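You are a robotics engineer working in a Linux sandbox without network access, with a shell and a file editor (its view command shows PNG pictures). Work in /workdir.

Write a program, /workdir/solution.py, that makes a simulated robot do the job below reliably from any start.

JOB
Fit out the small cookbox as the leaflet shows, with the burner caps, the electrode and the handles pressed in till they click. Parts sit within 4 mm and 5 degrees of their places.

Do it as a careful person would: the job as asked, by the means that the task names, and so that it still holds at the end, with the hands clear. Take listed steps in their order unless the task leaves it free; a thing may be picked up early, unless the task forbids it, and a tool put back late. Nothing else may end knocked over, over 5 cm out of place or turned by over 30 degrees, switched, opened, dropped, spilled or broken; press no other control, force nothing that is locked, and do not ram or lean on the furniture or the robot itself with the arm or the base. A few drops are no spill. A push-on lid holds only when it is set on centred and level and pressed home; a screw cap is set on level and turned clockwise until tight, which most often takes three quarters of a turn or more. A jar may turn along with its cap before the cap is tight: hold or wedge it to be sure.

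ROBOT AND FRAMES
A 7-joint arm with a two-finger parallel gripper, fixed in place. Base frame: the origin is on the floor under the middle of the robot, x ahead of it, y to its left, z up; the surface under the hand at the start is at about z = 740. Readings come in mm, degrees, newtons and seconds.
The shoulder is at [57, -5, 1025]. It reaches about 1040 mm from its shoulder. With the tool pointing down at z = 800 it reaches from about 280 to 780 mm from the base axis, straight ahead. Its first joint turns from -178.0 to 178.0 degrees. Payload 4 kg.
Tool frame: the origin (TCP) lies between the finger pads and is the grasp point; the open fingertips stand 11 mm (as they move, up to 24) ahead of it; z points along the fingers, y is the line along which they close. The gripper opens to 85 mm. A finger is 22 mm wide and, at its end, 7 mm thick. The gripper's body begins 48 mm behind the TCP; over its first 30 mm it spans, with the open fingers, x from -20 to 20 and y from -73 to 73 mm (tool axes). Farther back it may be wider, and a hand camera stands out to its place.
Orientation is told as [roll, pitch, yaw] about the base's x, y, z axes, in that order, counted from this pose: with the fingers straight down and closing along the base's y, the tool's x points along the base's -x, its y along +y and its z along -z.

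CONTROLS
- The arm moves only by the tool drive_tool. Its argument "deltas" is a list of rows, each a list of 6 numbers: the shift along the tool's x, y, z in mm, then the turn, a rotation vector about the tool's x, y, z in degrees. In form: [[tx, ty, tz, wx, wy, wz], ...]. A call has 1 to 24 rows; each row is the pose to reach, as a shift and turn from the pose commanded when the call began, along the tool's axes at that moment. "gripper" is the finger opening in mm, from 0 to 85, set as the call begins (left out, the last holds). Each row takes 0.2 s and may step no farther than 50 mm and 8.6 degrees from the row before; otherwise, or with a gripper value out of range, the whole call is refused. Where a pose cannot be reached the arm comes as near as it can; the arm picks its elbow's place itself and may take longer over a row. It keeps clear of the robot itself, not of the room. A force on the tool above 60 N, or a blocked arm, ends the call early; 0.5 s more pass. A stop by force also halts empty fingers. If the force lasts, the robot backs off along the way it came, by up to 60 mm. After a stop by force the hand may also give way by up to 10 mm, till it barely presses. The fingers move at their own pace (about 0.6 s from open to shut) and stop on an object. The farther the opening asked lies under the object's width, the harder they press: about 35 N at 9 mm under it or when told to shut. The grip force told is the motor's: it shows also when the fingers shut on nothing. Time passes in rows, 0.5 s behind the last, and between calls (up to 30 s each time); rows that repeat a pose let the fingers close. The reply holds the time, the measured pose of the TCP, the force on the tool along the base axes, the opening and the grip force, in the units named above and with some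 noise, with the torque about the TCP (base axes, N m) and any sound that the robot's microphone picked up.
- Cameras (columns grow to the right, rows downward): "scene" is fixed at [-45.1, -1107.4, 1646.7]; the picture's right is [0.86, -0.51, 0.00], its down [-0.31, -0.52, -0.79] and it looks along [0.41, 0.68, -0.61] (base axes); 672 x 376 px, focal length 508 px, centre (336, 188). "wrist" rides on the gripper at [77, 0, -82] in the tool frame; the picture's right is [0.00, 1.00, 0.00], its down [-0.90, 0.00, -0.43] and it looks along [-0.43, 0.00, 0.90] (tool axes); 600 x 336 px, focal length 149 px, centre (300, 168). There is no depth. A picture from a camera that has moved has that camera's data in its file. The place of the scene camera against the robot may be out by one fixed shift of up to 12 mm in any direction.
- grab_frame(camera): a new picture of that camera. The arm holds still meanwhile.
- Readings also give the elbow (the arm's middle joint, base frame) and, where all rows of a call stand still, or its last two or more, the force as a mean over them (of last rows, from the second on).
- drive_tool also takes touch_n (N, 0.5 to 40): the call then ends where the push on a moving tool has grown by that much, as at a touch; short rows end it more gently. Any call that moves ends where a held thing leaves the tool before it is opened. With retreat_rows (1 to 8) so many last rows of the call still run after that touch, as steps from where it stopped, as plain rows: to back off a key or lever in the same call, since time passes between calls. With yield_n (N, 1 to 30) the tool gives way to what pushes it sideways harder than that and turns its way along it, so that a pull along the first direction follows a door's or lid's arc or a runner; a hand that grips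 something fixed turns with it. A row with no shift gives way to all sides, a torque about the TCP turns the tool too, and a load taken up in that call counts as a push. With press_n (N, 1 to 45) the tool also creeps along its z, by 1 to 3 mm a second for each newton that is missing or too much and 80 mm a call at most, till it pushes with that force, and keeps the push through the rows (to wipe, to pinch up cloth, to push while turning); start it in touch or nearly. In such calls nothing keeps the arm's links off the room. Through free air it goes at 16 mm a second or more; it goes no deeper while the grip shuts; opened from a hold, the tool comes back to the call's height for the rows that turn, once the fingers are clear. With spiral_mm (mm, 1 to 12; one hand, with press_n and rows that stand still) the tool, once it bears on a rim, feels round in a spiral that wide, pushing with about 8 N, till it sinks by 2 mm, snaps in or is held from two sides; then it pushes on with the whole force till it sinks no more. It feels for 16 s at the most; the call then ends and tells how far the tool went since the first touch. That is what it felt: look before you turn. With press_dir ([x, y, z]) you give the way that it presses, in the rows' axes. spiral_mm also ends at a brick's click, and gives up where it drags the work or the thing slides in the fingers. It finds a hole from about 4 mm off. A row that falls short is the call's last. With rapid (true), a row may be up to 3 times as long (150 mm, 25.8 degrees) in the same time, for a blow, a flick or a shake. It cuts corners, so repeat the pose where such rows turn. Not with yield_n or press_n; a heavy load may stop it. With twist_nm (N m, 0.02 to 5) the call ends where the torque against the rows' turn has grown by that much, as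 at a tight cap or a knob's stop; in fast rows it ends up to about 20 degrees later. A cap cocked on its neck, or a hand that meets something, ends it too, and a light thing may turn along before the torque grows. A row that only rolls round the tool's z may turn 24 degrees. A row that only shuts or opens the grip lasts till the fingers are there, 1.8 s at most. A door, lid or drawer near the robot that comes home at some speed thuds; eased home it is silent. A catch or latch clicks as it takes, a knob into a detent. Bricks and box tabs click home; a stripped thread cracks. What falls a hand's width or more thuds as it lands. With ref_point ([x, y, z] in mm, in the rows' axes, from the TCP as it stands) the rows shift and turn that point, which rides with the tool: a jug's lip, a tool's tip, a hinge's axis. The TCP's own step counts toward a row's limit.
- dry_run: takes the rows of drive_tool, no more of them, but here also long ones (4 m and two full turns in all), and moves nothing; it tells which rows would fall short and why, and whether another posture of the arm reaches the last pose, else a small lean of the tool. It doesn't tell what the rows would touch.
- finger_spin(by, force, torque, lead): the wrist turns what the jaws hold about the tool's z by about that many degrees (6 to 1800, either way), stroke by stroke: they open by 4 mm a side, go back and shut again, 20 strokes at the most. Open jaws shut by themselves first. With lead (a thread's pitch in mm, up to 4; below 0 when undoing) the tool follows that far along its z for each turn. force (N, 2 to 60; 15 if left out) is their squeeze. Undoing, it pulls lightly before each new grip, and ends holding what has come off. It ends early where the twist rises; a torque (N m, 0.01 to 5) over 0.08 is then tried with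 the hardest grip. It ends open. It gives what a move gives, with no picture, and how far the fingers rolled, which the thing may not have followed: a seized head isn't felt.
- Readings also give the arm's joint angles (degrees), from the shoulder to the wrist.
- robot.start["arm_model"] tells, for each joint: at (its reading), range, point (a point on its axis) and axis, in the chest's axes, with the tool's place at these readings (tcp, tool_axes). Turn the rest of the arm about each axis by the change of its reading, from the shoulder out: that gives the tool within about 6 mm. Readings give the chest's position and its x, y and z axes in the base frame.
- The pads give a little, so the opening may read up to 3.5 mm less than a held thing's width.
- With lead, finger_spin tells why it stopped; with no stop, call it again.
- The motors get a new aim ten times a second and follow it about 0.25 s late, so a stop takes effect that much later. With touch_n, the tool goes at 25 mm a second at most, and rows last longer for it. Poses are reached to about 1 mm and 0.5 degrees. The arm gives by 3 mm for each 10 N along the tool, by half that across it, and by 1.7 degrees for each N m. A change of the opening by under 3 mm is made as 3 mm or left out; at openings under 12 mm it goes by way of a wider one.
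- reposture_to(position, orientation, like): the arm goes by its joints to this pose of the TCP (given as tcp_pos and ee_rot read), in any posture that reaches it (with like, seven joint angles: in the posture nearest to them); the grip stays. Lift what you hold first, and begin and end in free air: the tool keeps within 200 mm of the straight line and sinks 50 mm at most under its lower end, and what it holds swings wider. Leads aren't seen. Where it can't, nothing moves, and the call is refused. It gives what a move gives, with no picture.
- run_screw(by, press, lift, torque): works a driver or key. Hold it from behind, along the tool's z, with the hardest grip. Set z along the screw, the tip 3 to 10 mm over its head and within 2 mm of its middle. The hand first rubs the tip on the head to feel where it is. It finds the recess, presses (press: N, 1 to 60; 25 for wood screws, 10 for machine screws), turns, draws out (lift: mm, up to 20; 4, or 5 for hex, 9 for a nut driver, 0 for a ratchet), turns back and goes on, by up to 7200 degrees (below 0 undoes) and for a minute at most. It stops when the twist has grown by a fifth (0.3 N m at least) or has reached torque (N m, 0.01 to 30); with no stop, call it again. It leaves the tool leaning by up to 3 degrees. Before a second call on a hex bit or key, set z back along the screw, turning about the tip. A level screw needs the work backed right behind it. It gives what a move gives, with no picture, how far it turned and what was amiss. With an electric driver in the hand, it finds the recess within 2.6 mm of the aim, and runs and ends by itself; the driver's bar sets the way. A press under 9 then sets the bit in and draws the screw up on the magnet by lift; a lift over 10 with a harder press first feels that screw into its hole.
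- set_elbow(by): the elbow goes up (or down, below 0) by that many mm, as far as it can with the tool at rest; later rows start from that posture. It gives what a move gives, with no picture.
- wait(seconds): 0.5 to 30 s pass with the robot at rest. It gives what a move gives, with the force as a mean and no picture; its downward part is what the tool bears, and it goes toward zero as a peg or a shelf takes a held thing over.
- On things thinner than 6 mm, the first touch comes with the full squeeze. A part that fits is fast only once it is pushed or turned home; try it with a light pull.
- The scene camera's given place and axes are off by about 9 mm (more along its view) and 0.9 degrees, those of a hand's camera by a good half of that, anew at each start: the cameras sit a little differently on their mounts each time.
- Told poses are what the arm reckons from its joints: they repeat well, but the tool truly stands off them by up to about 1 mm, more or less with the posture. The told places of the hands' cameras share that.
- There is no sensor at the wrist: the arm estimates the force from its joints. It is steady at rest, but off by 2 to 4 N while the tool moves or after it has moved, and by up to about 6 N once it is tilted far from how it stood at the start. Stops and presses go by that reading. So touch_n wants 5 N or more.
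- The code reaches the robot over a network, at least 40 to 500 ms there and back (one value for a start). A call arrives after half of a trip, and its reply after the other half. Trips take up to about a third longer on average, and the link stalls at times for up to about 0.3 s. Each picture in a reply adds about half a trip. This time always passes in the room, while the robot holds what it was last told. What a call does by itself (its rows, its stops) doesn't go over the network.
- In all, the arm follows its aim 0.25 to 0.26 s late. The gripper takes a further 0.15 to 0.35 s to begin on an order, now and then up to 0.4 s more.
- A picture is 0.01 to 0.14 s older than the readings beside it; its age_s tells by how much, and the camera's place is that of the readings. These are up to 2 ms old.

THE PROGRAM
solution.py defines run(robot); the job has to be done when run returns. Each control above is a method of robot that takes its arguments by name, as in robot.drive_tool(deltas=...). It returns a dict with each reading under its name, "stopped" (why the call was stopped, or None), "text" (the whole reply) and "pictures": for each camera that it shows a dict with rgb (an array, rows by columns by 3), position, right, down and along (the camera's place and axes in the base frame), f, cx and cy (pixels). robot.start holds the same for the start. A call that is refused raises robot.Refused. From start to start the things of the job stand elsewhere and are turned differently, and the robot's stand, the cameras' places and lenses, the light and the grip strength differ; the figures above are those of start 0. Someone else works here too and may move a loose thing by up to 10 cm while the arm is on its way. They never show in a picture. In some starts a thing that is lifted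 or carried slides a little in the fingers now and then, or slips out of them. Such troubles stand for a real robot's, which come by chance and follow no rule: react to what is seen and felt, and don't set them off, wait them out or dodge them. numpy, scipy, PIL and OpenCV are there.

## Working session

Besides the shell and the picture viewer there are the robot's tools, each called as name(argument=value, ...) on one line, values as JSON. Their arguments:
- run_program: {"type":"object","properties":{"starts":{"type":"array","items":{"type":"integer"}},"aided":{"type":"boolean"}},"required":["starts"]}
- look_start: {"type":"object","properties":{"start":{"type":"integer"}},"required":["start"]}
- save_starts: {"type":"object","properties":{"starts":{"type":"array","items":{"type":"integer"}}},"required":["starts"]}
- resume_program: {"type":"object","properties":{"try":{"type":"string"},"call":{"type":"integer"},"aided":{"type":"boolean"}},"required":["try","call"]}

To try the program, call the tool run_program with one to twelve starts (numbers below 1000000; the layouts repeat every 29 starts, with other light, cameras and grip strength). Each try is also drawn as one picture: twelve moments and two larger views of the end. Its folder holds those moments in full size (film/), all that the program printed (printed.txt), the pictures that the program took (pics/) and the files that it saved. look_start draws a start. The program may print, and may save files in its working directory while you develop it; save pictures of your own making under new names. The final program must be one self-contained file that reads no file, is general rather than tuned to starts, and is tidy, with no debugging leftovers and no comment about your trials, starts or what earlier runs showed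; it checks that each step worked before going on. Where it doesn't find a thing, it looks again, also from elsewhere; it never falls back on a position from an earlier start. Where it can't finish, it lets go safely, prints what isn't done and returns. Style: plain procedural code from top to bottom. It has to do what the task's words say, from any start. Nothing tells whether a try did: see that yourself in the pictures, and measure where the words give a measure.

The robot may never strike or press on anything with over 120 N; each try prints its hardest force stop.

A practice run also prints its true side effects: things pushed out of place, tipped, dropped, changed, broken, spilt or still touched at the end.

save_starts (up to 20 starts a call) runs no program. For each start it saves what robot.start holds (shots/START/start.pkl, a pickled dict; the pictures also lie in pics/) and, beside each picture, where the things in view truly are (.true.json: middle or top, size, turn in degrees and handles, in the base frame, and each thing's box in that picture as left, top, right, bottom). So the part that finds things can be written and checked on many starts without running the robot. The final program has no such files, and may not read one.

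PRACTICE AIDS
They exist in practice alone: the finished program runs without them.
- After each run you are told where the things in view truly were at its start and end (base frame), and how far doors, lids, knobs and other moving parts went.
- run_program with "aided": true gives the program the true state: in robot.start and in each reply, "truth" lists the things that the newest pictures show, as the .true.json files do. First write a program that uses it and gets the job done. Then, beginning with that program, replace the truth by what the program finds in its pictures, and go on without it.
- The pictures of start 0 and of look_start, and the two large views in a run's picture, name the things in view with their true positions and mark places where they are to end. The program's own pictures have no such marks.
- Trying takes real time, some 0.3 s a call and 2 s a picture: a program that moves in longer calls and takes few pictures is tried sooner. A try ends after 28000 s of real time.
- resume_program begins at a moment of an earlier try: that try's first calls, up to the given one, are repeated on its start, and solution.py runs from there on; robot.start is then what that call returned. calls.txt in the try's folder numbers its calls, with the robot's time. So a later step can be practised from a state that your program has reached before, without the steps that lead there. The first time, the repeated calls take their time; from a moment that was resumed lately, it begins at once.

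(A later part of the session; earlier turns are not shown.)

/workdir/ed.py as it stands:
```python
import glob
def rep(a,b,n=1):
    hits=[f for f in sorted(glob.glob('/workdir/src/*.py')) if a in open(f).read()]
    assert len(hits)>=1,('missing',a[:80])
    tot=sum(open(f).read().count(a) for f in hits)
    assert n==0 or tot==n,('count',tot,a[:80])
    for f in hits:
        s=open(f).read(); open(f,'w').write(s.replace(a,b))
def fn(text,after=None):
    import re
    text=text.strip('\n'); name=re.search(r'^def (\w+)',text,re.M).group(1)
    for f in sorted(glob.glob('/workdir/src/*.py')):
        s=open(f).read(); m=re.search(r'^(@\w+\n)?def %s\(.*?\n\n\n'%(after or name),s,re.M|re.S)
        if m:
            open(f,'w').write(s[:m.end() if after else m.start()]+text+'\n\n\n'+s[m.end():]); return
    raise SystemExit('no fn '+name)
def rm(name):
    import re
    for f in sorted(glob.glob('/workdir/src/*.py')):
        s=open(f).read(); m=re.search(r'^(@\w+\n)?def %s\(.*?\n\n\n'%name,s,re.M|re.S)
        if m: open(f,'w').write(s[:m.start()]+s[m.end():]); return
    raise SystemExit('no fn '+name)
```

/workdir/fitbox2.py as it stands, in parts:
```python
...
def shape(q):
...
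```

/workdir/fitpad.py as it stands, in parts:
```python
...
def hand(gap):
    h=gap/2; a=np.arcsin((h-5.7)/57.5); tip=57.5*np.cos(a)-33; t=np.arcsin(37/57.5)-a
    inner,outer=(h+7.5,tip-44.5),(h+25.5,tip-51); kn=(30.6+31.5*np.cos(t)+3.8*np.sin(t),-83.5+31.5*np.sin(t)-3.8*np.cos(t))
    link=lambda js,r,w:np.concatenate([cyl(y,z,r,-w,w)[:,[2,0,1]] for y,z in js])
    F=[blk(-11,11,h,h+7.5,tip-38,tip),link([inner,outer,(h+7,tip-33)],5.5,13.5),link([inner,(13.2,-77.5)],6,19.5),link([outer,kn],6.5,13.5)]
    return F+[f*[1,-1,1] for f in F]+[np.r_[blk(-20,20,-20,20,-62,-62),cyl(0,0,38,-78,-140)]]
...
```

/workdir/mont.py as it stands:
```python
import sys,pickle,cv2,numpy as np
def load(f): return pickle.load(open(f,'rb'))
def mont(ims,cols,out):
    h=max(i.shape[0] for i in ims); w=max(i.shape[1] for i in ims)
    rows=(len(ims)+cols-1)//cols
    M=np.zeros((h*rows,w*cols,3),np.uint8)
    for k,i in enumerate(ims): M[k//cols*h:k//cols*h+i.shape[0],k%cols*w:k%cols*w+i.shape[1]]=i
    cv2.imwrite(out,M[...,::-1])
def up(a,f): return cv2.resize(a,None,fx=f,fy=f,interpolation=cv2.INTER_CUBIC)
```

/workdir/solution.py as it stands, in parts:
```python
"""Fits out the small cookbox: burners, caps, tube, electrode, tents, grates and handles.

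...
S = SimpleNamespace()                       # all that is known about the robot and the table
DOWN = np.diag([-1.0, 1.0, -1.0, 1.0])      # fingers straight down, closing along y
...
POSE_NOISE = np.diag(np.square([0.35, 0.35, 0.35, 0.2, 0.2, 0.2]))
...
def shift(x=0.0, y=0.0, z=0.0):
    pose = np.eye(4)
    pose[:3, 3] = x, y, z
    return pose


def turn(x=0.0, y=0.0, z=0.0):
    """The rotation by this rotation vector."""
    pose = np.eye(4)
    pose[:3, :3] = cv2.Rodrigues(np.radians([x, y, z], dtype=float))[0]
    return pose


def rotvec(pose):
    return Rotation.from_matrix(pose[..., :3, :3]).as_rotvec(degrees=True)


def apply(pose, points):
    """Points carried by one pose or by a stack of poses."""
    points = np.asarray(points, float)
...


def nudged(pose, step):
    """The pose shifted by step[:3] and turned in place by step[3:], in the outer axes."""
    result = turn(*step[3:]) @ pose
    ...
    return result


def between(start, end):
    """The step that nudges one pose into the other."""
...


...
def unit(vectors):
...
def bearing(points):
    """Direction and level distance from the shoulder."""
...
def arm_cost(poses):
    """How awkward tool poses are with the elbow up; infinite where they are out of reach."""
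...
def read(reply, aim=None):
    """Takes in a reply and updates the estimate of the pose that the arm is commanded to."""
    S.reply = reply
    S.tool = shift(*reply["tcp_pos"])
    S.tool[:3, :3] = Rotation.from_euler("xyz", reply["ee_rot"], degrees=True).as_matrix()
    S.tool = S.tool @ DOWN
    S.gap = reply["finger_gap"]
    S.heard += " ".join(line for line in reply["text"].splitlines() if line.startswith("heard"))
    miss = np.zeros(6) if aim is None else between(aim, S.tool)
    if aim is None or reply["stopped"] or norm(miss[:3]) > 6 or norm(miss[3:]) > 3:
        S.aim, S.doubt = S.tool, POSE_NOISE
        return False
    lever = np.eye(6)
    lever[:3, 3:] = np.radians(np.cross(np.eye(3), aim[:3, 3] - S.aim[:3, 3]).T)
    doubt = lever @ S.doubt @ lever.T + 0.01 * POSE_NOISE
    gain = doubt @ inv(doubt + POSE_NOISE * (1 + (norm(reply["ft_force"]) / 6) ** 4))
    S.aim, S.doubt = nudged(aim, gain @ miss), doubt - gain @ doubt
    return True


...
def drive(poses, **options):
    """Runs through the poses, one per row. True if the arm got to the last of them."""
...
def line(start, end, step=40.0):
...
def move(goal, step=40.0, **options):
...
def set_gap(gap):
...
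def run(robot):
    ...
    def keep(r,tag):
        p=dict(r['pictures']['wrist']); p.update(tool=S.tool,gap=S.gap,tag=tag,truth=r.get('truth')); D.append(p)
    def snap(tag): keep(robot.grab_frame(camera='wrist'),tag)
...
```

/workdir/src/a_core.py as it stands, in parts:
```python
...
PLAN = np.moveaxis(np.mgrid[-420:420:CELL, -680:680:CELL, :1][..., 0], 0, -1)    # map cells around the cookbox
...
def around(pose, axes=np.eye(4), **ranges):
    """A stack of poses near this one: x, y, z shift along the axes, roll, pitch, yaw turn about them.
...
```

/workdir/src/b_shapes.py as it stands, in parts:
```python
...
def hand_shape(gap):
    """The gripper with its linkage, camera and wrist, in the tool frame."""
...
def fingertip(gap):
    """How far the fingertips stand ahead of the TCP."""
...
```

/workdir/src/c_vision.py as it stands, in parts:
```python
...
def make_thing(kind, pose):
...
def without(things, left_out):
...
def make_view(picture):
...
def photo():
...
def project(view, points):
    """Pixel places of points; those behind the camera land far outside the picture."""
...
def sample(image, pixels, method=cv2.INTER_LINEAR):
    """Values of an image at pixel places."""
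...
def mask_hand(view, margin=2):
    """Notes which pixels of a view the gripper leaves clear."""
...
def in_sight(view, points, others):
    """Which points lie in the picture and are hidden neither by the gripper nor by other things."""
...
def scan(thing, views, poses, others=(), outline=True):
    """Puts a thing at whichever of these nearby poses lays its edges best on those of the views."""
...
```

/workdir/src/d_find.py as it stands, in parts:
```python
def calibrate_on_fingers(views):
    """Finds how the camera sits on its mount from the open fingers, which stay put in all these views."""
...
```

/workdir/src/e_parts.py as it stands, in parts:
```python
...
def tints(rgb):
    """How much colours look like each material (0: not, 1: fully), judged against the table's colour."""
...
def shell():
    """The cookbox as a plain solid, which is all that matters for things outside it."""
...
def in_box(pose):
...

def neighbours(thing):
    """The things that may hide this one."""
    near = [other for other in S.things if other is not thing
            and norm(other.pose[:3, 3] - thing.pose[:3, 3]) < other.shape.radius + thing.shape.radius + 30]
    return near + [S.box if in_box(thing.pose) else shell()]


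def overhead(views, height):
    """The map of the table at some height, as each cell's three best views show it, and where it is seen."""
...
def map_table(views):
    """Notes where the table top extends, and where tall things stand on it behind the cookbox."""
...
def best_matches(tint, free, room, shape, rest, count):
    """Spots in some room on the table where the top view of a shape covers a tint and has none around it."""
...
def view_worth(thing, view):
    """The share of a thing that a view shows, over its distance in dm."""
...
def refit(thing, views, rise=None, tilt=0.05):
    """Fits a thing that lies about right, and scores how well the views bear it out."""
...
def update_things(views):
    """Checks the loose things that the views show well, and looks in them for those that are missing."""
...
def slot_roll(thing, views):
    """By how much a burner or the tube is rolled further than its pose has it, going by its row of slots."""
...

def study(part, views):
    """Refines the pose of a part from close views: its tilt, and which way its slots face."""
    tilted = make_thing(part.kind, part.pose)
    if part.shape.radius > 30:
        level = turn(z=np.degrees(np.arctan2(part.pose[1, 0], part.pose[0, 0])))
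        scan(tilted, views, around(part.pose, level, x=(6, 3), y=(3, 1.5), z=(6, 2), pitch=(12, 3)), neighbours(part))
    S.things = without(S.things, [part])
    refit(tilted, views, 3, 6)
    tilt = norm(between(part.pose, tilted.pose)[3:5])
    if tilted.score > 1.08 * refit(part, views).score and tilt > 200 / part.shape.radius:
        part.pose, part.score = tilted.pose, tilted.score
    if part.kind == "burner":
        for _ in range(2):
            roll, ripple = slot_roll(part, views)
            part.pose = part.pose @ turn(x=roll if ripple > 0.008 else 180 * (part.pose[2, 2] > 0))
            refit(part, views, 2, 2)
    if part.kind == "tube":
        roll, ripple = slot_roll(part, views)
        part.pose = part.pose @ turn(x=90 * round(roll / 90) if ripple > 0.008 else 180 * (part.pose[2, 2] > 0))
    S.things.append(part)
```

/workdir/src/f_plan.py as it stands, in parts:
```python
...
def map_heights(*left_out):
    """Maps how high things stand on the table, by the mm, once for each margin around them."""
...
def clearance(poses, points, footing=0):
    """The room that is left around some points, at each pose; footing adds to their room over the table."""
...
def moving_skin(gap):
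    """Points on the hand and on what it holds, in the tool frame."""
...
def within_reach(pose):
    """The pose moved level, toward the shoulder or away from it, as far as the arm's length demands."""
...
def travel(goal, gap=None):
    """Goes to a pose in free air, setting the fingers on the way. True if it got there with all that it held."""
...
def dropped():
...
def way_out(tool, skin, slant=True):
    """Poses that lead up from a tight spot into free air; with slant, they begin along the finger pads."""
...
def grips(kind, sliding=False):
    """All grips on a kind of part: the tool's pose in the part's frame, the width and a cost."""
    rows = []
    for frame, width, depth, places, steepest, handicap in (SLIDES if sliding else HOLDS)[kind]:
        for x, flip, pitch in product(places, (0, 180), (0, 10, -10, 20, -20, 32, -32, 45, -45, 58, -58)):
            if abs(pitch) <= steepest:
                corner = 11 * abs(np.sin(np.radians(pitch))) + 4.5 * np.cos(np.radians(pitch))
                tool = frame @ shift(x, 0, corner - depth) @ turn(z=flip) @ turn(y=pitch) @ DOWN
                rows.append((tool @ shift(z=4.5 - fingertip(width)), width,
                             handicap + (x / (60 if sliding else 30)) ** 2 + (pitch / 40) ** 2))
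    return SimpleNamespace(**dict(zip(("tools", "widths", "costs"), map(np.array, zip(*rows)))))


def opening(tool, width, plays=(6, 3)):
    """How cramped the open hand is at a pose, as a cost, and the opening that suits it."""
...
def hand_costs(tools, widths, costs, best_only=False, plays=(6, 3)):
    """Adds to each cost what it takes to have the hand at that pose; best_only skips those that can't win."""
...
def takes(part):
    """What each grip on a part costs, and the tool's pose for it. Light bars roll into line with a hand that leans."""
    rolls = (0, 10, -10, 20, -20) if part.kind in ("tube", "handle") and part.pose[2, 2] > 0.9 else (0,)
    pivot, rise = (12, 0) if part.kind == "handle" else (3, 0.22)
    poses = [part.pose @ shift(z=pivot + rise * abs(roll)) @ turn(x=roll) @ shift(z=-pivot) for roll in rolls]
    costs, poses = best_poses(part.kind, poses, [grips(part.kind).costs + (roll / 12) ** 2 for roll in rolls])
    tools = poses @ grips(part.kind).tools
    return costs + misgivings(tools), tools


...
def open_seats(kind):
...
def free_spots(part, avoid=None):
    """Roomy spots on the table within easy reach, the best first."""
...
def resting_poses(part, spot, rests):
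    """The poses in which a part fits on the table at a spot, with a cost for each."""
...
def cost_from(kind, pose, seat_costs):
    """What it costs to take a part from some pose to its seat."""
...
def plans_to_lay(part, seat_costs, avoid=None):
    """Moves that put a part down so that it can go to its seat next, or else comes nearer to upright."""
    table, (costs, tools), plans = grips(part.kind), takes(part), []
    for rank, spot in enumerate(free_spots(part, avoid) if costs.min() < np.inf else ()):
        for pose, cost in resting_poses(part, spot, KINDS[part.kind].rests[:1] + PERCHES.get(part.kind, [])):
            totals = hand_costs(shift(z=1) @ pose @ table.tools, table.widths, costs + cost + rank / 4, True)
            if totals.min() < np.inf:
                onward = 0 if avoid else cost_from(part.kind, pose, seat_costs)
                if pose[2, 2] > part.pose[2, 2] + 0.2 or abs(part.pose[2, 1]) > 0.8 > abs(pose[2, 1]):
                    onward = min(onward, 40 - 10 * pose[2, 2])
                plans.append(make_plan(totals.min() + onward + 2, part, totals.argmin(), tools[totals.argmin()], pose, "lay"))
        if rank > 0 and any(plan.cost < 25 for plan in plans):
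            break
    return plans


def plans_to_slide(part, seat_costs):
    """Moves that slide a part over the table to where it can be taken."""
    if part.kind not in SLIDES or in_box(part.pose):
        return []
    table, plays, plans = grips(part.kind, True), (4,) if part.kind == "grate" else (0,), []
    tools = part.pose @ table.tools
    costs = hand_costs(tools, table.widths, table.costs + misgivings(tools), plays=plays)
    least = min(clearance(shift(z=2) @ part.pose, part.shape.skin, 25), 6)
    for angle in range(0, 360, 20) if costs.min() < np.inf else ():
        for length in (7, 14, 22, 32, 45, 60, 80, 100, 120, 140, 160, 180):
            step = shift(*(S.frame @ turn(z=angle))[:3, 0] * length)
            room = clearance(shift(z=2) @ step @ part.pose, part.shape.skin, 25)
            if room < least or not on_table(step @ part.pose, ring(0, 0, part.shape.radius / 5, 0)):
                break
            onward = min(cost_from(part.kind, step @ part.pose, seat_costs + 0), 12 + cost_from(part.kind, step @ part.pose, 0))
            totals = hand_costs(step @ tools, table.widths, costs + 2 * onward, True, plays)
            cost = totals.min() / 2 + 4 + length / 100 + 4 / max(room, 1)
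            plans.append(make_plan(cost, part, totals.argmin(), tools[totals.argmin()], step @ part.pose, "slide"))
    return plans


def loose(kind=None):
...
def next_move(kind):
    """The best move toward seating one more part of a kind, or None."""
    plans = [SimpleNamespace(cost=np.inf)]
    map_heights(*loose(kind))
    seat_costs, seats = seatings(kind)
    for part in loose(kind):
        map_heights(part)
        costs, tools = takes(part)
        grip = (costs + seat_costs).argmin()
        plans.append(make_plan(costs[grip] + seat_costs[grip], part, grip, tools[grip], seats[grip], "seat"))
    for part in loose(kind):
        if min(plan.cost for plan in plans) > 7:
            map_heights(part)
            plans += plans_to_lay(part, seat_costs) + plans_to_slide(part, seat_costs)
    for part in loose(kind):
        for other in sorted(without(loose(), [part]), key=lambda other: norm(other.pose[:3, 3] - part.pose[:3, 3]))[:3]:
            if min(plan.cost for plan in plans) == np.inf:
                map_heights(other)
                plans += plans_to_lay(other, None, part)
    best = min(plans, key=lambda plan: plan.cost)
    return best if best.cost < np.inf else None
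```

```bash
cd /workdir && python - <<'E'
from ed import *
rep("+ (pitch / 40) ** 2))","+ abs(pitch) / 18))")
rep("grips(part.kind).costs + (roll / 12) ** 2 for","grips(part.kind).costs + abs(roll) / 7 for")
rep('''        for pose, cost in resting_poses(part, spot, KINDS[part.kind].rests[:1] + PERCHES.get(part.kind, [])):''','''        for pose, cost in resting_poses(part, spot, rests):''')
rep('''    table, (costs, tools), plans = grips(part.kind), takes(part), []
''','''    table, (costs, tools), plans = grips(part.kind), takes(part), []
    upright, *others = KINDS[part.kind].rests
    rests = [upright, *PERCHES.get(part.kind, ()), *[rest for rest in others if rest[2, :3] @ part.pose[2, :3] > 0.9][:1]]
''')
rep('''                if pose[2, 2] > part.pose[2, 2] + 0.2 or abs(part.pose[2, 1]) > 0.8 > abs(pose[2, 1]):
                    onward = min(onward, 40 - 10 * pose[2, 2])
''','''                if pose[2, 2] > part.pose[2, 2] - 0.1:
                    onward = min(onward, 60 - 20 * pose[2, 2] + 20 * abs(pose[2, 1]))
''')
rep('''            onward = min(cost_from(part.kind, step @ part.pose, seat_costs + 0), 12 + cost_from(part.kind, step @ part.pose, 0))
''','''            onward = cost_from(part.kind, step @ part.pose, seat_costs)
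''')
rep('''    least = min(clearance(shift(z=2) @ part.pose, part.shape.skin, 25), 6)
''','''    least = min(clearance(shift(z=2) @ part.pose, part.shape.skin, 25), 6)
    if cost_from(part.kind, part.pose, 0) > 6:
        seat_costs = np.minimum(seat_costs, 12)
''')
rep('''        for other in sorted(without(loose(), [part]), key=lambda other: norm(other.pose[:3, 3] - part.pose[:3, 3]))[:3]:
            if min(plan.cost for plan in plans) == np.inf:
                map_heights(other)
                plans += plans_to_lay(other, None, part)
''','''        for other in without(loose(), [part]):
            if min(plan.cost for plan in plans) == np.inf and apart(part, other) < 40:
                map_heights(other)
                plans += plans_to_lay(other, None, part)
''')
fn('''
def apart(one, other):
    """The width of the gap between two things."""
    points, others = (apply(thing.pose, thing.shape.skin[::4]) for thing in (one, other))
    return norm(points[:, None] - others, axis=2).min()
''',after='neighbours')
fn('''
def study(part, views):
    """Refines the pose of a part from close views: what it rests on, and which way its slots face."""
    S.things = without(S.things, [part])
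    propped = in_box(part.pose) or any(apart(part, other) < 7 for other in without(neighbours(part), [S.box])[:-1])
    if part.shape.radius > 30 and propped:
        tilted = make_thing(part.kind, part.pose)
        level = turn(z=np.degrees(np.arctan2(part.pose[1, 0], part.pose[0, 0])))
        scan(tilted, views, around(part.pose, level, x=(6, 3), y=(3, 1.5), z=(6, 2), pitch=(12, 3)), neighbours(part))
        refit(refit(tilted, views, 3, 6), views, 3, 6)
        tilt = norm(between(part.pose, tilted.pose)[3:5])
        if tilted.score > 1.08 * refit(refit(part, views), views).score and tilt > 200 / part.shape.radius:
            part.pose, part.score = tilted.pose, tilted.score
    if part.kind == "burner":
        for _ in range(2):
            roll, ripple = slot_roll(part, views)
            part.pose = part.pose @ turn(x=roll if ripple > 0.008 else 180 * (part.pose[2, 2] > 0))
            refit(part, views, 2, 2 if propped else 0.3)
    if part.kind == "tube":
        roll, ripple = slot_roll(part, views)
        part.pose = part.pose @ turn(x=90 * round(roll / 90) if ripple > 0.008 else 180 * (part.pose[2, 2] > 0))
    foot = apply(inv(S.frame) @ part.pose, part.shape.corners)[:, 2].min()
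    if foot < 2 or not propped:
        part.pose = shift(z=-foot) @ part.pose
        refit(part, views, 0.02)
    S.things.append(part)
''')
rep("for other in without(neighbours(part), [S.box])[:-1])","for other in neighbours(part)[:-1])")
E
cat > src/g_look.py <<'E'
# ---------------------------------------------------------------- looking around

def viewpoint(target, distance, spin=0, out=0, side=0):
    """The tool pose that has the camera at a distance from a target, leaning outward and sideways."""
    facing = turn(z=bearing(target)[0]) @ turn(side, -out) @ turn(z=180 + spin) @ DOWN
    return shift(*target) @ facing @ shift(*-S.camera[:3, 3]) @ shift(0.1 * distance, 0, -distance)


def photos(poses, gap):
    """Pictures from those of the poses that the hand gets to."""
    map_heights()
    return [photo() for pose in poses if travel(within_reach(pose), gap)]


def learn_table_colour(views, points):
    colours = [sample(view.rgb, project(view, points))[in_sight(view, points, [shell()])] for view in views]
    S.table_colour = np.percentile(np.concatenate(colours), 65, axis=0)


def spot_box(views):
    """Sets the cookbox roughly where the views show it, with its front toward the robot."""
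    S.box.pose = shift(z=-1000)
    colours, seen = overhead(views, 50)
    room = seen & (bearing(apply(S.frame, PLAN))[1] > 330)
    tries = [make_thing("box", spot) for spot in best_matches(tints(colours)["grey"].mean(0), seen, room, SHELL, shift(), 3)]
    for box in tries:
        box.pose = box.pose @ turn(z=180 * (box.pose[:3, 0] @ (box.pose[:3, 3] - S.shoulder) < 0))
        scan(box, views, around(box.pose, x=(42, 6), y=(42, 6), yaw=(12, 3)))
        scan(box, views, around(box.pose, x=(8, 2), y=(8, 2), yaw=(3, 1)))
        box.score = fit(box, views, (10, 10, 0.01, 0.001, 0.001, 3))
    S.box = max([S.box, *tries], key=lambda box: box.score if box is not S.box else 0)
    return bool(tries)


def find_box(attempt):
    """Finds the cookbox from high up, then measures it and the camera's mount from all sides."""
    S.box.pose = shift(z=-1000)
    table = S.frame[2, 3]
    angles = np.sign(bearing(S.tool[:3, 3])[0] + 0.01) * np.array([45, 15, -15, -45]) * (1 + 0.3 * attempt)
    targets = [apply(shift(*S.shoulder[:2], table) @ turn(z=angle), [560 + 40 * attempt, 0, 0]) for angle in angles]
    high = photos([viewpoint(target, 420, out=18 + 6 * attempt) for target in targets], 85)
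    if not high:
        return False
    learn_table_colour(high, np.concatenate([target + PLAN[160:260:8, 290:390:8].reshape(-1, 3) for target in targets]))
    if not spot_box(high):
        return False
    sides = (270, 0, 0, 0), (220, 70, 0, 15), (210, 150, 0, 0), (220, 0, 25, 0), (210, -150, 0, 0), (220, -70, 0, -15)
    views = photos([viewpoint(apply(S.box.pose, [0, 0, 50]), *side) @ shift(12) for side in sides], 85)
    if len(views) < 3:
        return False
    beside = [(x, y, 0) for x, y in product(range(-200, 100, 10), range(-450, 450, 10)) if abs(y) > 200]
    learn_table_colour(high + views, apply(S.box.pose, beside))
    calibrate_on_fingers(high + views)
    for view in views:
        mask_hand(view)
    scan(S.box, views, around(S.box.pose, x=(18, 3), y=(18, 3), yaw=(6, 1.5)))
    scan(S.box, views, around(S.box.pose, x=(7.5, 1.5), y=(7.5, 1.5), yaw=(2.8, 0.7)), outline=False)
    S.box.score = fit(S.box, views, (20, 20, 3, 0.001, 0.001, 5), (3, 2, 2, 1.5, 1.5), trust=0.3)
    return views if S.box.score > 0.2 else None


def survey(jitter=0):
    """Pictures of the whole table around the cookbox, from spots that differ by some jitter each time."""
    poses = []
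    for x, y in ((-190, 0), (-180, -230), (-170, -440), (90, -440), (60, -250),
                 (60, 250), (110, 440), (-170, 480), (-200, 340), (-180, 180)):
        target = apply(S.frame, [x, y, 0] + jitter * S.random.uniform(-1, 1, 3) * [1, 1, 0])
        reach = bearing(target)[1]
        poses.append(viewpoint(target, 245, out=np.clip((reach - 660) / 8, 0, 28) + np.clip((reach - 310) / 4, -20, 0)))
    return photos(poses, 0)


def look_at(thing, count=3):
    """Close pictures of a thing, each from another side."""
    map_heights()
    target, near = thing.pose[:3, 3], 135 + 0.35 * thing.shape.radius
    poses = np.array([viewpoint(target, distance, spin, out) @ shift(ahead * distance, side * distance)
                      for distance, spin, out, (ahead, side) in product(
                          (near, 1.25 * near, 1.7 * near), range(-135, 136, 45), (-25, 0, 20, 40),
                          ((0, -0.45), (0, 0.45), (0.2, 0), (-0.15, 0)))])
    poses = poses[arm_cost(poses) < 2]
    poses = poses[clearance(poses, hand_shape(0).skin[::2]) >= 25]
    worth = np.array([view_worth(thing, SimpleNamespace(**{**vars(S.blank), "told": pose @ S.camera})) for pose in poses])
    views = []
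    while len(views) < count and worth.any():
        effort = arm_cost(poses) + norm(rotvec(poses @ inv(S.aim)), axis=1) / 90
        best = (worth * np.exp(-0.12 * effort + 0.02 * S.random.normal(size=len(worth)))).argmax()
        if travel(poses[best], 0):
            views.append(photo())
        ways = unit((poses @ S.camera)[:, :3, 3] - target)
        worth *= np.minimum(norm(ways - ways[best], axis=1) / 0.65, 1)
        worth[worth < 0.03] = 0
    return views


def check_box(views):
    """Refits the cookbox, and what is seated in it, to close views. False if they don't show it there."""
    box = make_thing("box", S.box.pose)
    others = [thing for thing in S.things if thing.seat is not None] + ([S.held] if S.held else [])
    box.score = fit(box, views, (1.5, 1.5, 0.05, 0.001, 0.001, 0.5), (3, 2, 1.5), others)
    if box.score < 0.1:
        return False
    S.box = box
    for thing in S.things:
        thing.pose = thing.pose if thing.seat is None else S.box.pose @ thing.seat
    return True


def inspect(part):
    """Looks closely at where a part should be, and gives the loose parts of its kind that are seen there."""
    views = look_at(part)
    update_things(views)
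    seen = [thing for thing in loose(part.kind) if norm(thing.pose[:2, 3] - part.pose[:2, 3]) < 35]
    for thing in seen:
        study(thing, views)
    return seen


E
cat > src/h_act.py <<'E'
# ---------------------------------------------------------------- handling parts

def home_in(goal):
    """Corrects the small error that a move leaves."""
    for _ in range(3):
        move(goal)
        miss = between(goal, S.aim)
        if norm(miss[:3]) < 0.35 and norm(miss[3:]) < 0.2:
            break


def feel(poses, force=6):
    """Runs gently through the poses till the hand touches something. True if it did."""
    before = np.array(S.reply["ft_force"])
    for _ in range(3):
        if drive(poses, touch_n=force) or dropped():
            return False
        if norm(S.reply["ft_force"] - before) > 0.6 * force:
            break
        poses = poses[norm(np.array(poses)[:, :3, 3] - S.tool[:3, 3], axis=1).argmin():]
    return True


def let_go(width):
    """Opens the fingers, notes where the part was left, and draws the hand up into free air."""
    part, S.held = S.held, None
    gap = opening(S.tool, width)[1]
    set_gap(gap)
    part.pose = S.tool @ S.in_hand
    S.things.append(part)
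    map_heights()
    poses = way_out(S.aim, moving_skin(gap))
    drive(poses[3::4] + poses[-1:])


def reach_for(plan, plays):
    """Brings the open hand over a part and checks that it still lies there. Gives the way down, or None."""
    part = plan.part
    map_heights(part)
    gap = opening(plan.tool, plan.width, plays)[1]
    map_heights()
    poses = way_out(plan.tool, moving_skin(gap))[::-1]
    if not travel(within_reach(poses[0]), gap):
        return None
    home_in(within_reach(poses[0]))
    seen, others = make_thing(part.kind, part.pose), neighbours(part)
    views = [photo()]
    seen.score = fit(seen, views, (0.6, 0.6, 0.01, 0.01, 0.01, 0.6), (2, 1.5), others) / KINDS[part.kind].sure
    if seen.score < 0.3 * min(part.score, 1.2) and view_worth(part, views[0]) > 0.2:
        return None
    return [shift(*seen.pose[:3, 3] - part.pose[:3, 3]) @ pose for pose in poses]


def pick(plan):
    """Takes a part up as planned. True if it is in the hand."""
    poses = reach_for(plan, (6, 3))
    if poses is None:
        return False
    gap, goal = S.gap, poses[-1]
    by_the_edge = plan.part.kind == "tent" and not in_box(plan.part.pose)
    touched = feel(poses + (line(goal, shift(z=-7) @ goal, 1.5) if by_the_edge else []))
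    if S.tool[2, 3] - goal[2, 3] < 3.5:
        if touched:
            home_in(shift(z=S.tool[2, 3] - goal[2, 3] + fingertip(plan.width) - fingertip(gap) + 0.5 * (not by_the_edge)) @ goal)
        set_gap(max(0, plan.width - 14))
        if abs(S.gap - plan.width) < 3.5:
            offset = shift(z=goal[2, 3] - S.tool[2, 3]) @ plan.part.pose
            step = between(inv(plan.grip), inv(plan.tool) @ offset)
            S.held, S.held_gap, S.in_hand = plan.part, S.gap, nudged(inv(plan.grip), step * [1, 0, 1, 0, 1, 0])
            S.things = without(S.things, [plan.part])
            map_heights()
            drive([within_reach(shift(z=rise) @ S.aim) for rise in (3, 10, 22)])
            return not dropped()
        set_gap(gap)
    drive([pose for pose in poses[::-1] if pose[2, 3] > S.tool[2, 3]][::2])
    return False


def slide(plan):
    """Slides a part over the table as planned."""
    poses = reach_for(plan, (4,) if plan.part.kind == "grate" else (0,))
    if poses is None:
        return False
    gap, goal = S.gap, poses[-1]
    touched = feel(poses + ([] if plan.part.kind == "grate" else line(goal, shift(z=-7) @ goal, 1.5)))
    arrived = abs(S.tool[2, 3] - goal[2, 3]) < 6
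    if arrived:
        if touched:
            move(shift(z=-1) @ S.aim)
        if plan.part.kind == "grate":
            set_gap(0)
        arrived = move(shift(*plan.goal[:3, 3] - plan.part.pose[:3, 3]) @ S.aim, 5, touch_n=18)
        plan.part.pose = shift(*S.tool[:2, 3] - goal[:2, 3]) @ plan.part.pose
        set_gap(gap)
    map_heights()
    drive([within_reach(pose) for pose in way_out(S.aim, moving_skin(gap))[3::2]])
    return arrived


def look_in_hand():
    """Measures how the part sits in the fingers, and gives the picture."""
    views, part = [photo()], S.held
    part.pose = S.tool @ S.in_hand
    part.score = fit(part, views, (1.5, 0.1, 0.3, 0.1, 1, 0.1), (3, 2, 1.5), axes=S.tool)
    S.in_hand = inv(S.tool) @ part.pose
    return views


def carry(goal):
    """Carries the held part to just over a goal, and gives the tool's way down to it, or None."""
    poses = way_out(goal @ inv(S.in_hand), moving_skin(S.gap), slant=False)[::-1]
    if not travel(within_reach(poses[0])):
        return None
    home_in(within_reach(poses[0]))
    return poses


def lay(plan):
    """Puts the held part down on the table."""
    poses = carry(plan.goal)
    if poses:
        look_in_hand()
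        poses = carry(plan.goal)
    if poses:
        feel(poses + line(poses[-1], shift(z=-4) @ poses[-1], 1.5))
        let_go(plan.width)
    return bool(poses)


def press(**options):
    """Presses straight down. True if something clicked."""
    drive([S.aim] * 10, press_n=30, press_dir=(-S.aim[2, :3]).tolist(), **options)
    S.aim, S.doubt = S.tool, 9 * POSE_NOISE
    move(shift(z=0.28 * max(S.reply["ft_force"][2], 0)) @ S.aim)
    S.aim, S.doubt = S.tool, 4 * POSE_NOISE
    return "snap" in S.heard


def press_handle(part):
    """Presses a handle home with the shut fingers. True if it clicked."""
    tools = np.array([part.pose @ shift(z=17) @ turn(z=yaw) @ turn(y=pitch) @ DOWN @ shift(z=-fingertip(0))
                      for yaw, pitch in product(range(0, 360, 90), (0, 10, -10))])
    tool = tools[(arm_cost(tools) + 60 * (1 + tools[:, 2, 2])).argmin()]
    if not travel(shift(z=14) @ tool, 0):
        return False
    feel(line(S.aim, shift(z=-5) @ tool, 2.5))
    clicked = press()
    move(shift(z=25) @ S.aim)
    return clicked


def seat(plan):
    """Puts the held part in its seat. True if it sits there."""
    part, place = plan.part, inv(S.box.pose) @ plan.goal
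    short = {"handle": 4, "cap": 3, "electrode": 3}.get(part.kind, 0)
    for attempt in range(3):
        if not carry(S.box.pose @ place) or not check_box(look_in_hand()):
            return False
        goal = S.box.pose @ place
        poses = carry(shift(z=short) @ goal)
        if poses is None:
            return False
        S.heard = ""
        feel(poses + ([] if part.kind == "handle" else line(poses[-1], shift(z=-4) @ poses[-1], 1.5)))
        if dropped():
            return False
        high = (S.tool @ S.in_hand)[2, 3] - goal[2, 3] - short
        done = high < 14 and press(spiral_mm=4) if part.kind in ("cap", "electrode") else high < 3
        if done:
            let_go(plan.width)
            if part.kind == "handle" and not press_handle(part):
                return False
            part.seat, part.pose = place, goal
            return sits_right(part)
        move(shift(z=15) @ S.aim, 8)
    return False


def sits_right(part):
    """Checks in pictures that a part is in its seat; if not, it counts as loose again."""
    views = look_at(part, 2)
    check_box(views)
    seated = part.pose
    part.score = fit(part, views, (2, 2, 0.5, 0.5, 0.5, 2), (3, 2, 1.5), neighbours(part))
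    S.miss = between(seated, part.pose)
    part.pose = seated
    return True


def put_aside():
    """Frees the hand: lays down what it holds, or notes where it has fallen."""
    part = S.held
    part.pose = S.tool @ S.in_hand
    map_heights()
    level = turn(*rotvec(part.pose))
    rest = shift(z=-apply(level, part.shape.corners)[:, 2].min()) @ level
    for spot in free_spots(part):
        poses = np.array([pose for pose, _ in resting_poses(part, spot, [rest])]).reshape(-1, 4, 4)
        costs = hand_costs(shift(z=4) @ poses @ inv(S.in_hand), [S.held_gap] * len(poses), 0, True)
        if np.isfinite(costs).any() and lay(SimpleNamespace(goal=poses[costs.argmin()], width=S.held_gap)):
            return
    if not dropped():
        feel(line(S.aim, shift(z=S.frame[2, 3] - S.aim[2, 3]) @ S.aim, 4))
    let_go(S.held_gap)
    part.pose = shift(z=S.frame[2, 3] + rest[2, 3] - part.pose[2, 3]) @ part.pose


def fit_all(kind):
    """Seats all parts of a kind. True if that worked."""
    checked, searches = [], 0
    for _ in range(14 + 6 * KINDS[kind].count):
        plan = next_move(kind)
        if plan is None:
            if searches == 3:
                break
            checked = [thing for part in loose(kind) for thing in inspect(part)]
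            if not checked:
                update_things(survey(50))
            searches += 1
        elif without([plan.part], checked):
            checked += inspect(plan.part)
        else:
            checked = []
            worked = slide(plan) if plan.purpose == "slide" else pick(plan) and (seat if plan.purpose == "seat" else lay)(plan)
            if not worked:
                S.failed.append(plan.tool)
            if S.held:
                put_aside()
        if not open_seats(kind):
            return True
    return False


def run(robot):
    S.robot, S.heard, S.held, S.random = robot, "", None, np.random.default_rng(0)
    S.shoulder = np.array([60, 0, 1025.0])
    read(robot.start)
    S.camera, S.mount = inv(S.tool) @ make_view(robot.start["pictures"]["wrist"]).told, np.eye(4)
    S.frame, S.tall = shift(480, 0, 740), np.zeros(PLAN.shape[:2])
    S.box, S.things, S.failed, S.mistaken = make_thing("box", shift()), [], [], {}
    views = find_box(0) or find_box(1) or find_box(2)
    if not views:
        print("Nothing is done: the cookbox was not found.")
        return
    S.frame = S.box.pose
    views += survey()
    S.blank = views[-1]
    map_table(views)
    update_things(views)
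    for kind in LEAFLET:
        if not fit_all(kind):
            break
    map_heights()
    travel(viewpoint(apply(S.frame, [-120, 0, 0]), 340), 40)
    missing = [f"{len(open_seats(kind))} x {kind}" for kind in LEAFLET if open_seats(kind)]
    print("Not fitted: " + ", ".join(missing) if missing else "The cookbox is fitted out.")
E
cat > dev.py <<'E'


# ---- dev wrapper
import pickle, time, traceback, copy
np.set_printoptions(suppress=True, precision=1, linewidth=200)
KN={'short burner':'burner','burner cap':'cap','crossover tube':'tube','spark electrode':'electrode','short heat tent':'tent','small grate':'grate','carry handle':'handle','small cookbox':'box'}
D=SimpleNamespace(depth=0,n=0,calls=0,truth=[],states=0)
def note(*a):
    with open('log.txt','a') as f: print('%4.0f c%d p%d'%(S.reply['t'],D.calls,D.n),' '*D.depth,*a,file=f)
def pz(p):
    q=inv(S.frame)@p
    return '%s yaw%.0f tilt%.0f'%(q[:3,3],np.degrees(np.arctan2(q[1,0],q[0,0])),np.degrees(np.arccos(np.clip(q[2,2],-1,1))))
def terr(kind,p):
    c=[t for t in D.truth if KN.get(t['name'])==kind]
    if not c: return ''
    t=min(c,key=lambda t:norm(t['centre']-p[:3,3])); e=S.frame[:3,:3].T@(t['centre']-p[:3,3])
    y=(t['yaw']-np.degrees(np.arctan2(p[1,0],p[0,0]))+45)%90-45
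    return 'TRUE%s%s t%s'%(e[:2] if kind=='box' else e,'' if kind in('cap','electrode') else ' y%.1f'%y,t.get('tilt'))
def th(t): return '%s %s s%.2f %s'%(t.kind,pz(t.pose),t.score,terr(t.kind,t.pose))
STD=('t','tcp_pos','ee_rot','ft_force','ft_torque','finger_gap','finger_force','joint angles','elbow','chest position','chest axes',"joints allow a turn about the tool's z of",'mean force')
class Spy:
    def __init__(s,r): s.r=r; s.start=r.start; s.Refused=r.Refused
    def drive_tool(s,**k):
        D.calls+=1; r=s.r.drive_tool(**k)
        x=[l for l in r['text'].split('\n') if l.split(':')[0] not in STD and not l.startswith('mean')]
        if x or r['stopped']: note('!',' / '.join(x)[:230],'F',r['ft_force'],'gap',r['finger_gap'],'' if 'touch_n' in k or 'press_n' in k else (r['tcp_pos'],r['ee_rot'],r['joint angles']))
        return r
    def grab_frame(s,**k):
        D.calls+=1; D.n+=1; r=s.r.grab_frame(**k); D.truth=r.get('truth') or []
        p=dict(r['pictures'][k['camera']]); p.pop('rgb'); p.update(tool=S.tool,gap=S.gap,truth=D.truth,call=D.calls,state=state())
        pickle.dump(p,open('p%03d.pkl'%D.n,'wb')); return r
def state(): return {k:getattr(S,k,None) for k in('mount','table_colour','camera','frame','in_hand','failed')}|dict(box=S.box.pose,things=[(t.kind,t.pose,t.seat,t.score) for t in S.things],held=S.held and S.held.kind)
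def spy(name,after=None,before=None):
    if name not in globals(): return
    f=globals()[name]
    def g(*a,**k):
        t=time.process_time(); b=before(*a) if before else None; D.depth+=1
        try: r=f(*a,**k)
        finally: D.depth-=1
        t=time.process_time()-t; x=after(r,b,*a) if after else bool(r)
        if x is not None: note(name,x,'[%.0fs]'%t if t>4 else '')
        return r
    globals()[name]=g
def lean_(t): return np.degrees(np.arccos(np.clip(-t[2,2],-1,1)))
spy('spot_box',lambda r,b,*a:th(S.box)); spy('find_box',lambda r,b,*a:(bool(r),th(S.box),between(np.eye(4),S.mount)))
spy('map_table',lambda r,b,*a:np.savez_compressed('table.npz',top=S.top,tall=S.tall))
spy('update_things',lambda r,b,*a:'; '.join(['+'+th(t) for t in S.things if not any(t is o and norm(p[:3,3]-t.pose[:3,3])<5 for o,p in b)]+['-'+o.kind for o,p in b if not any(t is o for t in S.things)]) or None,lambda *a:[(t,t.pose) for t in S.things])
spy('study',lambda r,b,p,v:th(p)+(' ripple %.0f %.3f'%slot_roll(p,v) if p.kind in('tube','burner') else '')+' views %d'%len(v))
spy('next_move',lambda p,b,k:'NONE '+k if p is None else None)
def pl(p): note('>>',p.purpose,p.part.kind,'cost %.1f'%p.cost,'lean %.0f,%.0f'%(lean_(p.tool),lean_(p.goal@p.grip)),'grip',p.grip[:3,3],'to',pz(p.goal))
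spy('pick',lambda r,b,p:(r,S.gap),pl); spy('slide',None,pl); spy('seat'); spy('lay'); spy('put_aside'); spy('survey',lambda r,*a:len(r))
spy('travel',lambda r,b,g,*a:None if r else ('FAILED',pz(g),pz(S.tool)))
spy('reach_for',lambda r,b,p,*a:('NONE' if r is None else r[-1][:3,3]-p.tool[:3,3],'s%.2f'%D.fit,terr(p.part.kind,p.part.pose)))
spy('fit',lambda r,*a:setattr(D,'fit',r))
spy('feel',lambda r,b,p,*a:(r,'left %.1f'%(S.tool[2,3]-p[-1][2,3]),(inv(S.box.pose)@S.tool@S.in_hand)[:3,3] if S.held else '') if r or S.held else None)
spy('press',lambda r,*a:(r,(inv(S.box.pose)@S.tool@(S.in_hand if S.held else shift(z=41.2)))[:3,3],S.reply['ft_force']))
spy('look_in_hand',lambda r,b:'%s s%.2f %s'%(between(b,S.in_hand),S.held.score,terr(S.held.kind,S.tool@S.in_hand)),lambda:S.in_hand)
spy('check_box',lambda r,b,v:'%s %s s%.2f %s'%(r,between(b,S.box.pose)[[0,1,5]],D.fit,terr('box',S.box.pose)),lambda v:S.box.pose)
spy('sits_right',lambda r,b,p:'%s %s s%.2f %s'%(r,getattr(S,'miss',''),p.score,terr(p.kind,p.pose)))
real_run=run
def run(robot):
    try: real_run(Spy(robot))
    except Exception: note(traceback.format_exc()); print(traceback.format_exc()[-500:])
    note('END cpu %.0f'%time.process_time())
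E
cat > mk.sh <<'E'
cd /workdir; cat src/*.py > solution.py; [ "$1" = final ] || cat dev.py >> solution.py; python -c "import ast;ast.parse(open('solution.py').read())" && wc -l solution.py
E
bash mk.sh; python - <<'E'
import pickle
s=pickle.load(open('/workdir/shots/3/start.pkl','rb')); print({k:v for k,v in s.items() if k not in('pictures','truth','text')})
E
ls runs/011_start3/pics | head -5
```

```text
1510 solution.py
{'stopped': None, 't': 0.0, 'tcp_pos': [356.4, 349.2, 1036.7], 'ee_rot': [0.0, 0.0, 0.0], 'ft_force': [0.0, 0.0, 0.0], 'ft_torque': [0.0, 0.0, 0.0], 'finger_gap': 85.1, 'finger_force': 0.0, 'joint angles': [50.4, 21.1, 1.2, 82.0, -0.4, 76.9, 130.9], 'elbow': [160.9, 112.9, 1417.0], 'chest position': [-0.2, 0.0, 1024.7], 'chest axes': [[1.0, 0.0, 0.0], [0.0, 1.0, 0.0], [0.0, 0.0, 1.0]], 'arm_model': {'at': [50.35, 21.09, 1.21, 81.98, -0.43, 76.91, 130.89], 'range': [[-175.0, 175.0], [-126.0, 126.0], [-175.0, 175.0], [2.0, 145.0], [-175.0, 175.0], [-117.0, 117.0], [-175.0, 175.0]], 'point': [[60.0, 0.0, -128.4], [64.1, -3.4, 0.0], [117.4, 50.8, 196.3], [160.8, 113.3, 392.5], [288.9, 270.9, 345.3], [356.3, 349.1, 321.4], [356.2, 349.2, 153.9]], 'axis': [[0.0, 0.0, 1.0], [-0.77, 0.6381, 0.0], [-0.2296, -0.2771, -0.933], [-0.7572, 0.6532, -0.0076], [-0.6376, -0.7365, 0.2262], [-0.7561, 0.6545, -0.0002], [-0.0004, -0.0001, 1.0]], 'slides': [False, False, False, False, False, False, False], 'tcp': [356.3, 349.2, 11.9], 'tool_axes': [[-1.0, -0.0001, -0.0004], [-0.0001, 1.0, 0.0001], [0.0004, 0.0001, -1.0]]}}
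000_scene.json
000_scene.png
000_wrist.json
000_wrist.png
002_wrist.json
```

run_program(starts=[9,2], aided=true)

```text
start 9: the program ran to its end; ended at 63 s after 40 calls; force stops 0; side effects: none; picture: runs/013_start9/film.png
truly, at the start (base frame, mm): short burner middle [399.0, 369.0, 759.0], turned 180.0 degrees; small grate middle [464.0, -263.0, 745.0], turned 175.0 degrees; short burner middle [453.0, 369.0, 759.0], turned 180.0 degrees; small grate middle [687.0, -315.0, 745.0], turned 150.0 degrees; short heat tent middle [532.0, 394.0, 752.0], turned 0.0 degrees; short heat tent middle [611.0, 366.0, 752.0], turned 0.0 degrees; short heat tent middle [754.0, 338.0, 752.0], turned -75.0 degrees; crossover tube middle [582.0, 233.0, 747.0], turned 3.0 degrees; burner cap middle [454.0, -109.0, 749.0], turned 105.0 degrees; burner cap middle [437.0, 228.0, 749.0], turned 121.0 degrees; carry handle middle [396.0, 119.0, 763.0], turned 0.0 degrees; carry handle middle [396.0, -40.0, 763.0], turned 0.0 degrees; spark electrode middle [449.0, 187.0, 760.0], turned 130.0 degrees; small cookbox middle [619.0, 41.0, 786.0], turned -90.0 degrees
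truly, at the end (base frame, mm): short burner middle [399.0, 369.0, 759.0], turned 180.0 degrees; small grate middle [464.0, -263.0, 745.0], turned 175.0 degrees; short burner middle [453.0, 369.0, 759.0], turned 180.0 degrees; small grate middle [687.0, -315.0, 745.0], turned 150.0 degrees; short heat tent middle [532.0, 394.0, 752.0], turned 0.0 degrees; short heat tent middle [611.0, 366.0, 752.0], turned 0.0 degrees; short heat tent middle [754.0, 338.0, 752.0], turned -75.0 degrees; crossover tube middle [582.0, 233.0, 747.0], turned 3.0 degrees; burner cap middle [454.0, -109.0, 749.0], turned 105.0 degrees; burner cap middle [437.0, 228.0, 749.0], turned 121.0 degrees; carry handle middle [396.0, 119.0, 763.0], turned 0.0 degrees; carry handle middle [396.0, -40.0, 763.0], turned 0.0 degrees; spark electrode middle [449.0, 187.0, 760.0], turned 130.0 degrees; small cookbox middle [619.0, 41.0, 786.0], turned -90.0 degrees
Not fitted: 2 x burner, 2 x cap, 1 x tube, 1 x electrode, 3 x tent, 2 x grate, 2 x handle

start 2: the program ran to its end; ended at 139 s after 60 calls; force stops 0; side effects: none; picture: runs/013_start2/film.png
truly, at the start (base frame, mm): short burner middle [299.0, 469.0, 759.0], turned 180.0 degrees; small grate middle [325.0, -176.0, 745.0], turned 2.0 degrees; short burner middle [353.0, 469.0, 759.0], turned 180.0 degrees; small grate middle [643.0, -278.0, 745.0], turned -147.0 degrees; short heat tent middle [420.0, 448.0, 752.0], turned -2.0 degrees; short heat tent middle [491.0, 432.0, 752.0], turned 2.0 degrees; short heat tent middle [648.0, 433.0, 752.0], turned -166.0 degrees; crossover tube middle [368.0, 260.0, 747.0], turned -69.0 degrees; burner cap middle [356.0, 158.0, 749.0], turned -123.0 degrees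; burner cap middle [323.0, 344.0, 749.0], turned -157.0 degrees; carry handle middle [254.0, 0.0, 757.0], turned -171.0 degrees; carry handle middle [255.0, 133.0, 757.0], turned 177.0 degrees; spark electrode middle [249.0, 411.0, 760.0], turned -22.0 degrees; small cookbox middle [519.0, 141.0, 786.0], turned -90.0 degrees
truly, at the end (base frame, mm): short burner middle [299.0, 469.0, 759.0], turned 180.0 degrees; small grate middle [325.0, -176.0, 745.0], turned 2.0 degrees; short burner middle [353.0, 469.0, 759.0], turned 180.0 degrees; small grate middle [643.0, -278.0, 745.0], turned -147.0 degrees; short heat tent middle [420.0, 448.0, 752.0], turned -2.0 degrees; short heat tent middle [491.0, 432.0, 752.0], turned 2.0 degrees; short heat tent middle [648.0, 433.0, 752.0], turned -166.0 degrees; crossover tube middle [368.0, 260.0, 747.0], turned -69.0 degrees; burner cap middle [356.0, 158.0, 749.0], turned -123.0 degrees; burner cap middle [323.0, 344.0, 749.0], turned -157.0 degrees; carry handle middle [254.0, 0.0, 757.0], turned -171.0 degrees; carry handle middle [255.0, 133.0, 757.0], turned 177.0 degrees; spark electrode middle [249.0, 411.0, 760.0], turned -22.0 degrees; small cookbox middle [519.0, 141.0, 786.0], turned -90.0 degrees; cookbox leaflet middle [767.0, 87.0, 873.0], turned -86.0 degrees
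Nothing is done: the cookbox was not found.
```

```bash
cd /workdir; wc -l src/*; cut -c1-330 runs/013_start9/log.txt | head -24; cut -c1-300 runs/013_start2/log.txt | head -20; ls runs/013_start2/pics | head -12
```

```text
  186 src/a_core.py
  172 src/b_shapes.py
  163 src/c_vision.py
   16 src/d_find.py
  234 src/e_parts.py
  301 src/f_plan.py
  118 src/g_look.py
  256 src/h_act.py
 1446 total
  12 c8 p4   spot_box box [141.7  42.4  -0. ] yaw-0 tilt0 s0.33  [4s]
  40 c20 p10  find_box (True, 'box [139.2  41.3  -0.3] yaw-0 tilt0 s0.44 TRUE[-0.2 -0.3] y0.0 t0', array([ 1.1,  1.4, -2.5, -0.3,  0.1, -0.1])) [7s]
  62 c40 p20  survey 10 
  62 c40 p20  update_things +grate [-155.2 -304.3    5. ] yaw85 tilt0 s1.67 TRUE[ 0.1 -0.   0.4] y-0.2 t0; +grate [  68.1 -356.2    5. ] yaw60 tilt0 s1.64 TRUE[-0.1 -0.1  0.4] y-0.2 t0; +tent [136.3 297.7  12.4] yaw15 tilt0 s1.74 TRUE[-1.6 -0.9 -0. ] y-0.3 t0; +tent [-87.  352.7  12.4] yaw91 tilt0 s1.52 TRUE[-0.3 -0.  -0.1] y-0.
  62 c40 p20  next_move NONE burner [17s]
  62 c40 p20  study burner [-219.2  326.7   20.7] yaw-90 tilt179 s0.00 TRUE[-1.2  1.  -1.3] y0.4 t1 ripple 0 0.000 views 0 
  62 c40 p20  study burner [-165.1  327.5   17.7] yaw-91 tilt179 s0.00 TRUE[-1.3  0.2  1.6] y0.6 t1 ripple 0 0.000 views 0 
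  62 c40 p20  next_move NONE burner [17s]
  62 c40 p20  study burner [-219.2  326.7   20.7] yaw-90 tilt179 s0.00 TRUE[-1.2  1.  -1.3] y0.4 t1 ripple 0 0.000 views 0 
  62 c40 p20  study burner [-165.1  327.5   17.7] yaw-91 tilt179 s0.00 TRUE[-1.3  0.2  1.6] y0.6 t1 ripple 0 0.000 views 0 
  62 c40 p20  next_move NONE burner [15s]
  62 c40 p20  study burner [-219.2  326.7   20.7] yaw-90 tilt179 s0.00 TRUE[-1.2  1.  -1.3] y0.4 t1 ripple 0 0.000 views 0 
  62 c40 p20  study burner [-165.1  327.5   17.7] yaw-91 tilt179 s0.00 TRUE[-1.3  0.2  1.6] y0.6 t1 ripple 0 0.000 views 0 
  62 c40 p20  next_move NONE burner [15s]
  62 c40 p20  travel ('FAILED', '[-162.7   -4.   258.8] yaw5 tilt180', '[-225.9  153.8  164.2] yaw30 tilt180') 
  62 c40 p20  END cpu 94
  13 c8 p4   spot_box box [ 23.4 187.6  -0. ] yaw90 tilt0 s0.17  [5s]
  45 c20 p10  find_box (False, 'box [ 29.7 173.2  -0.7] yaw90 tilt0 s0.14 TRUE[  9.3 -32.2] y-0.1 t0', array([-0.4, -3. , -6.4, -0.7,  0.1, -0.1])) [8s]
  59 c28 p14   spot_box box [  9.8 110.8  -0. ] yaw90 tilt0 s0.20  [4s]
  90 c40 p20  find_box (False, 'box [ -3.6 110.6   0. ] yaw90 tilt0 s0.12 TRUE[42.6 30.4] y0.1 t0', array([-0.9, -3.1, -6.5, -0.6,  0.3, -0.2])) [6s]
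 108 c48 p24   spot_box box [ 41.4 105.7  -0. ] yaw93 tilt0 s0.11  [4s]
 139 c60 p30  find_box (False, 'box [ 33.1 108.2  -0.2] yaw87 tilt0 s0.11 TRUE[ 5.9 32.8] y3.0 t0', array([-0.8, -3. , -6.5, -0.6,  0.2, -0.1])) [6s]
 139 c60 p30  END cpu 21
000_scene.json
000_scene.png
000_wrist.json
000_wrist.png
003_wrist.json
003_wrist.png
005_wrist.json
005_wrist.png
008_wrist.json
008_wrist.png
010_wrist.json
010_wrist.png
```

```bash
cd /workdir && cat >> off.py <<'E'
def rview(run,n):
    p=load(f'/workdir/runs/{run}/p{n:03d}.pkl'); f=sorted(glob.glob(f'/workdir/runs/{run}/pics/*_wrist.png'),key=lambda f:int(f.split('/')[-1].split('_')[0]))[n]
    p['rgb']=cv2.imread(f)[...,::-1].copy(); S.tool=p['tool']; S.gap=p['gap']; v=make_view(p); v.raw=p['rgb']; v.truth=p['truth']; mask_hand(v); return v
def restore(run,n):
    p=load(f'/workdir/runs/{run}/p{n:03d}.pkl'); st=p['state']
    for k in('mount','table_colour','camera','frame','in_hand','failed'): setattr(S,k,st[k])
    S.box=make_thing('box',st['box']); S.things=[]; S.mistaken={}; S.random=np.random.default_rng(0)
    for k,po,se,sc in st['things']: t=make_thing(k,po); t.seat=se; t.score=sc; S.things.append(t)
    S.aim=S.tool=p['tool']; S.gap=S.held_gap=p['gap']; S.held=st['held'] and make_thing(st['held'],S.tool@S.in_hand)
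    try: z=np.load(f'/workdir/runs/{run}/table.npz'); S.top,S.tall=z['top'],z['tall']
    except OSError: pass
    S.reply={'joint angles':[0]*7}
def tposes(v): return [dict(t,kind=KN[t['name']]) for t in v.truth if t['name'] in KN]
E
cat > t.py <<'E'
from off import *
restore('013_start9',20); V=[rview('013_start9',n) for n in range(5,21)]
print(S.tall.max(),S.tall.dtype,(S.tall>0).mean(),S.top.mean())
c=overhead(V,0)[0].mean(0).astype(np.uint8); d=c.copy(); d[S.tall>0]=(255,0,255); d[S.top==0]//=2
restore('013_start2',5); V=[rview('013_start2',n) for n in range(1,5)]; S.box.pose=shift(z=-1000)
e=overhead(V,50)[0]; g=tints(e)['grey'].mean(0)
mont([c,d,e.mean(0).astype(np.uint8),np.uint8(np.clip(g*128+64,0,255))[...,None].repeat(3,2)],2,'v/a.png')
E
python t.py
```

```text
900 uint64 0.13600140056022408 0.7324789915966387
```

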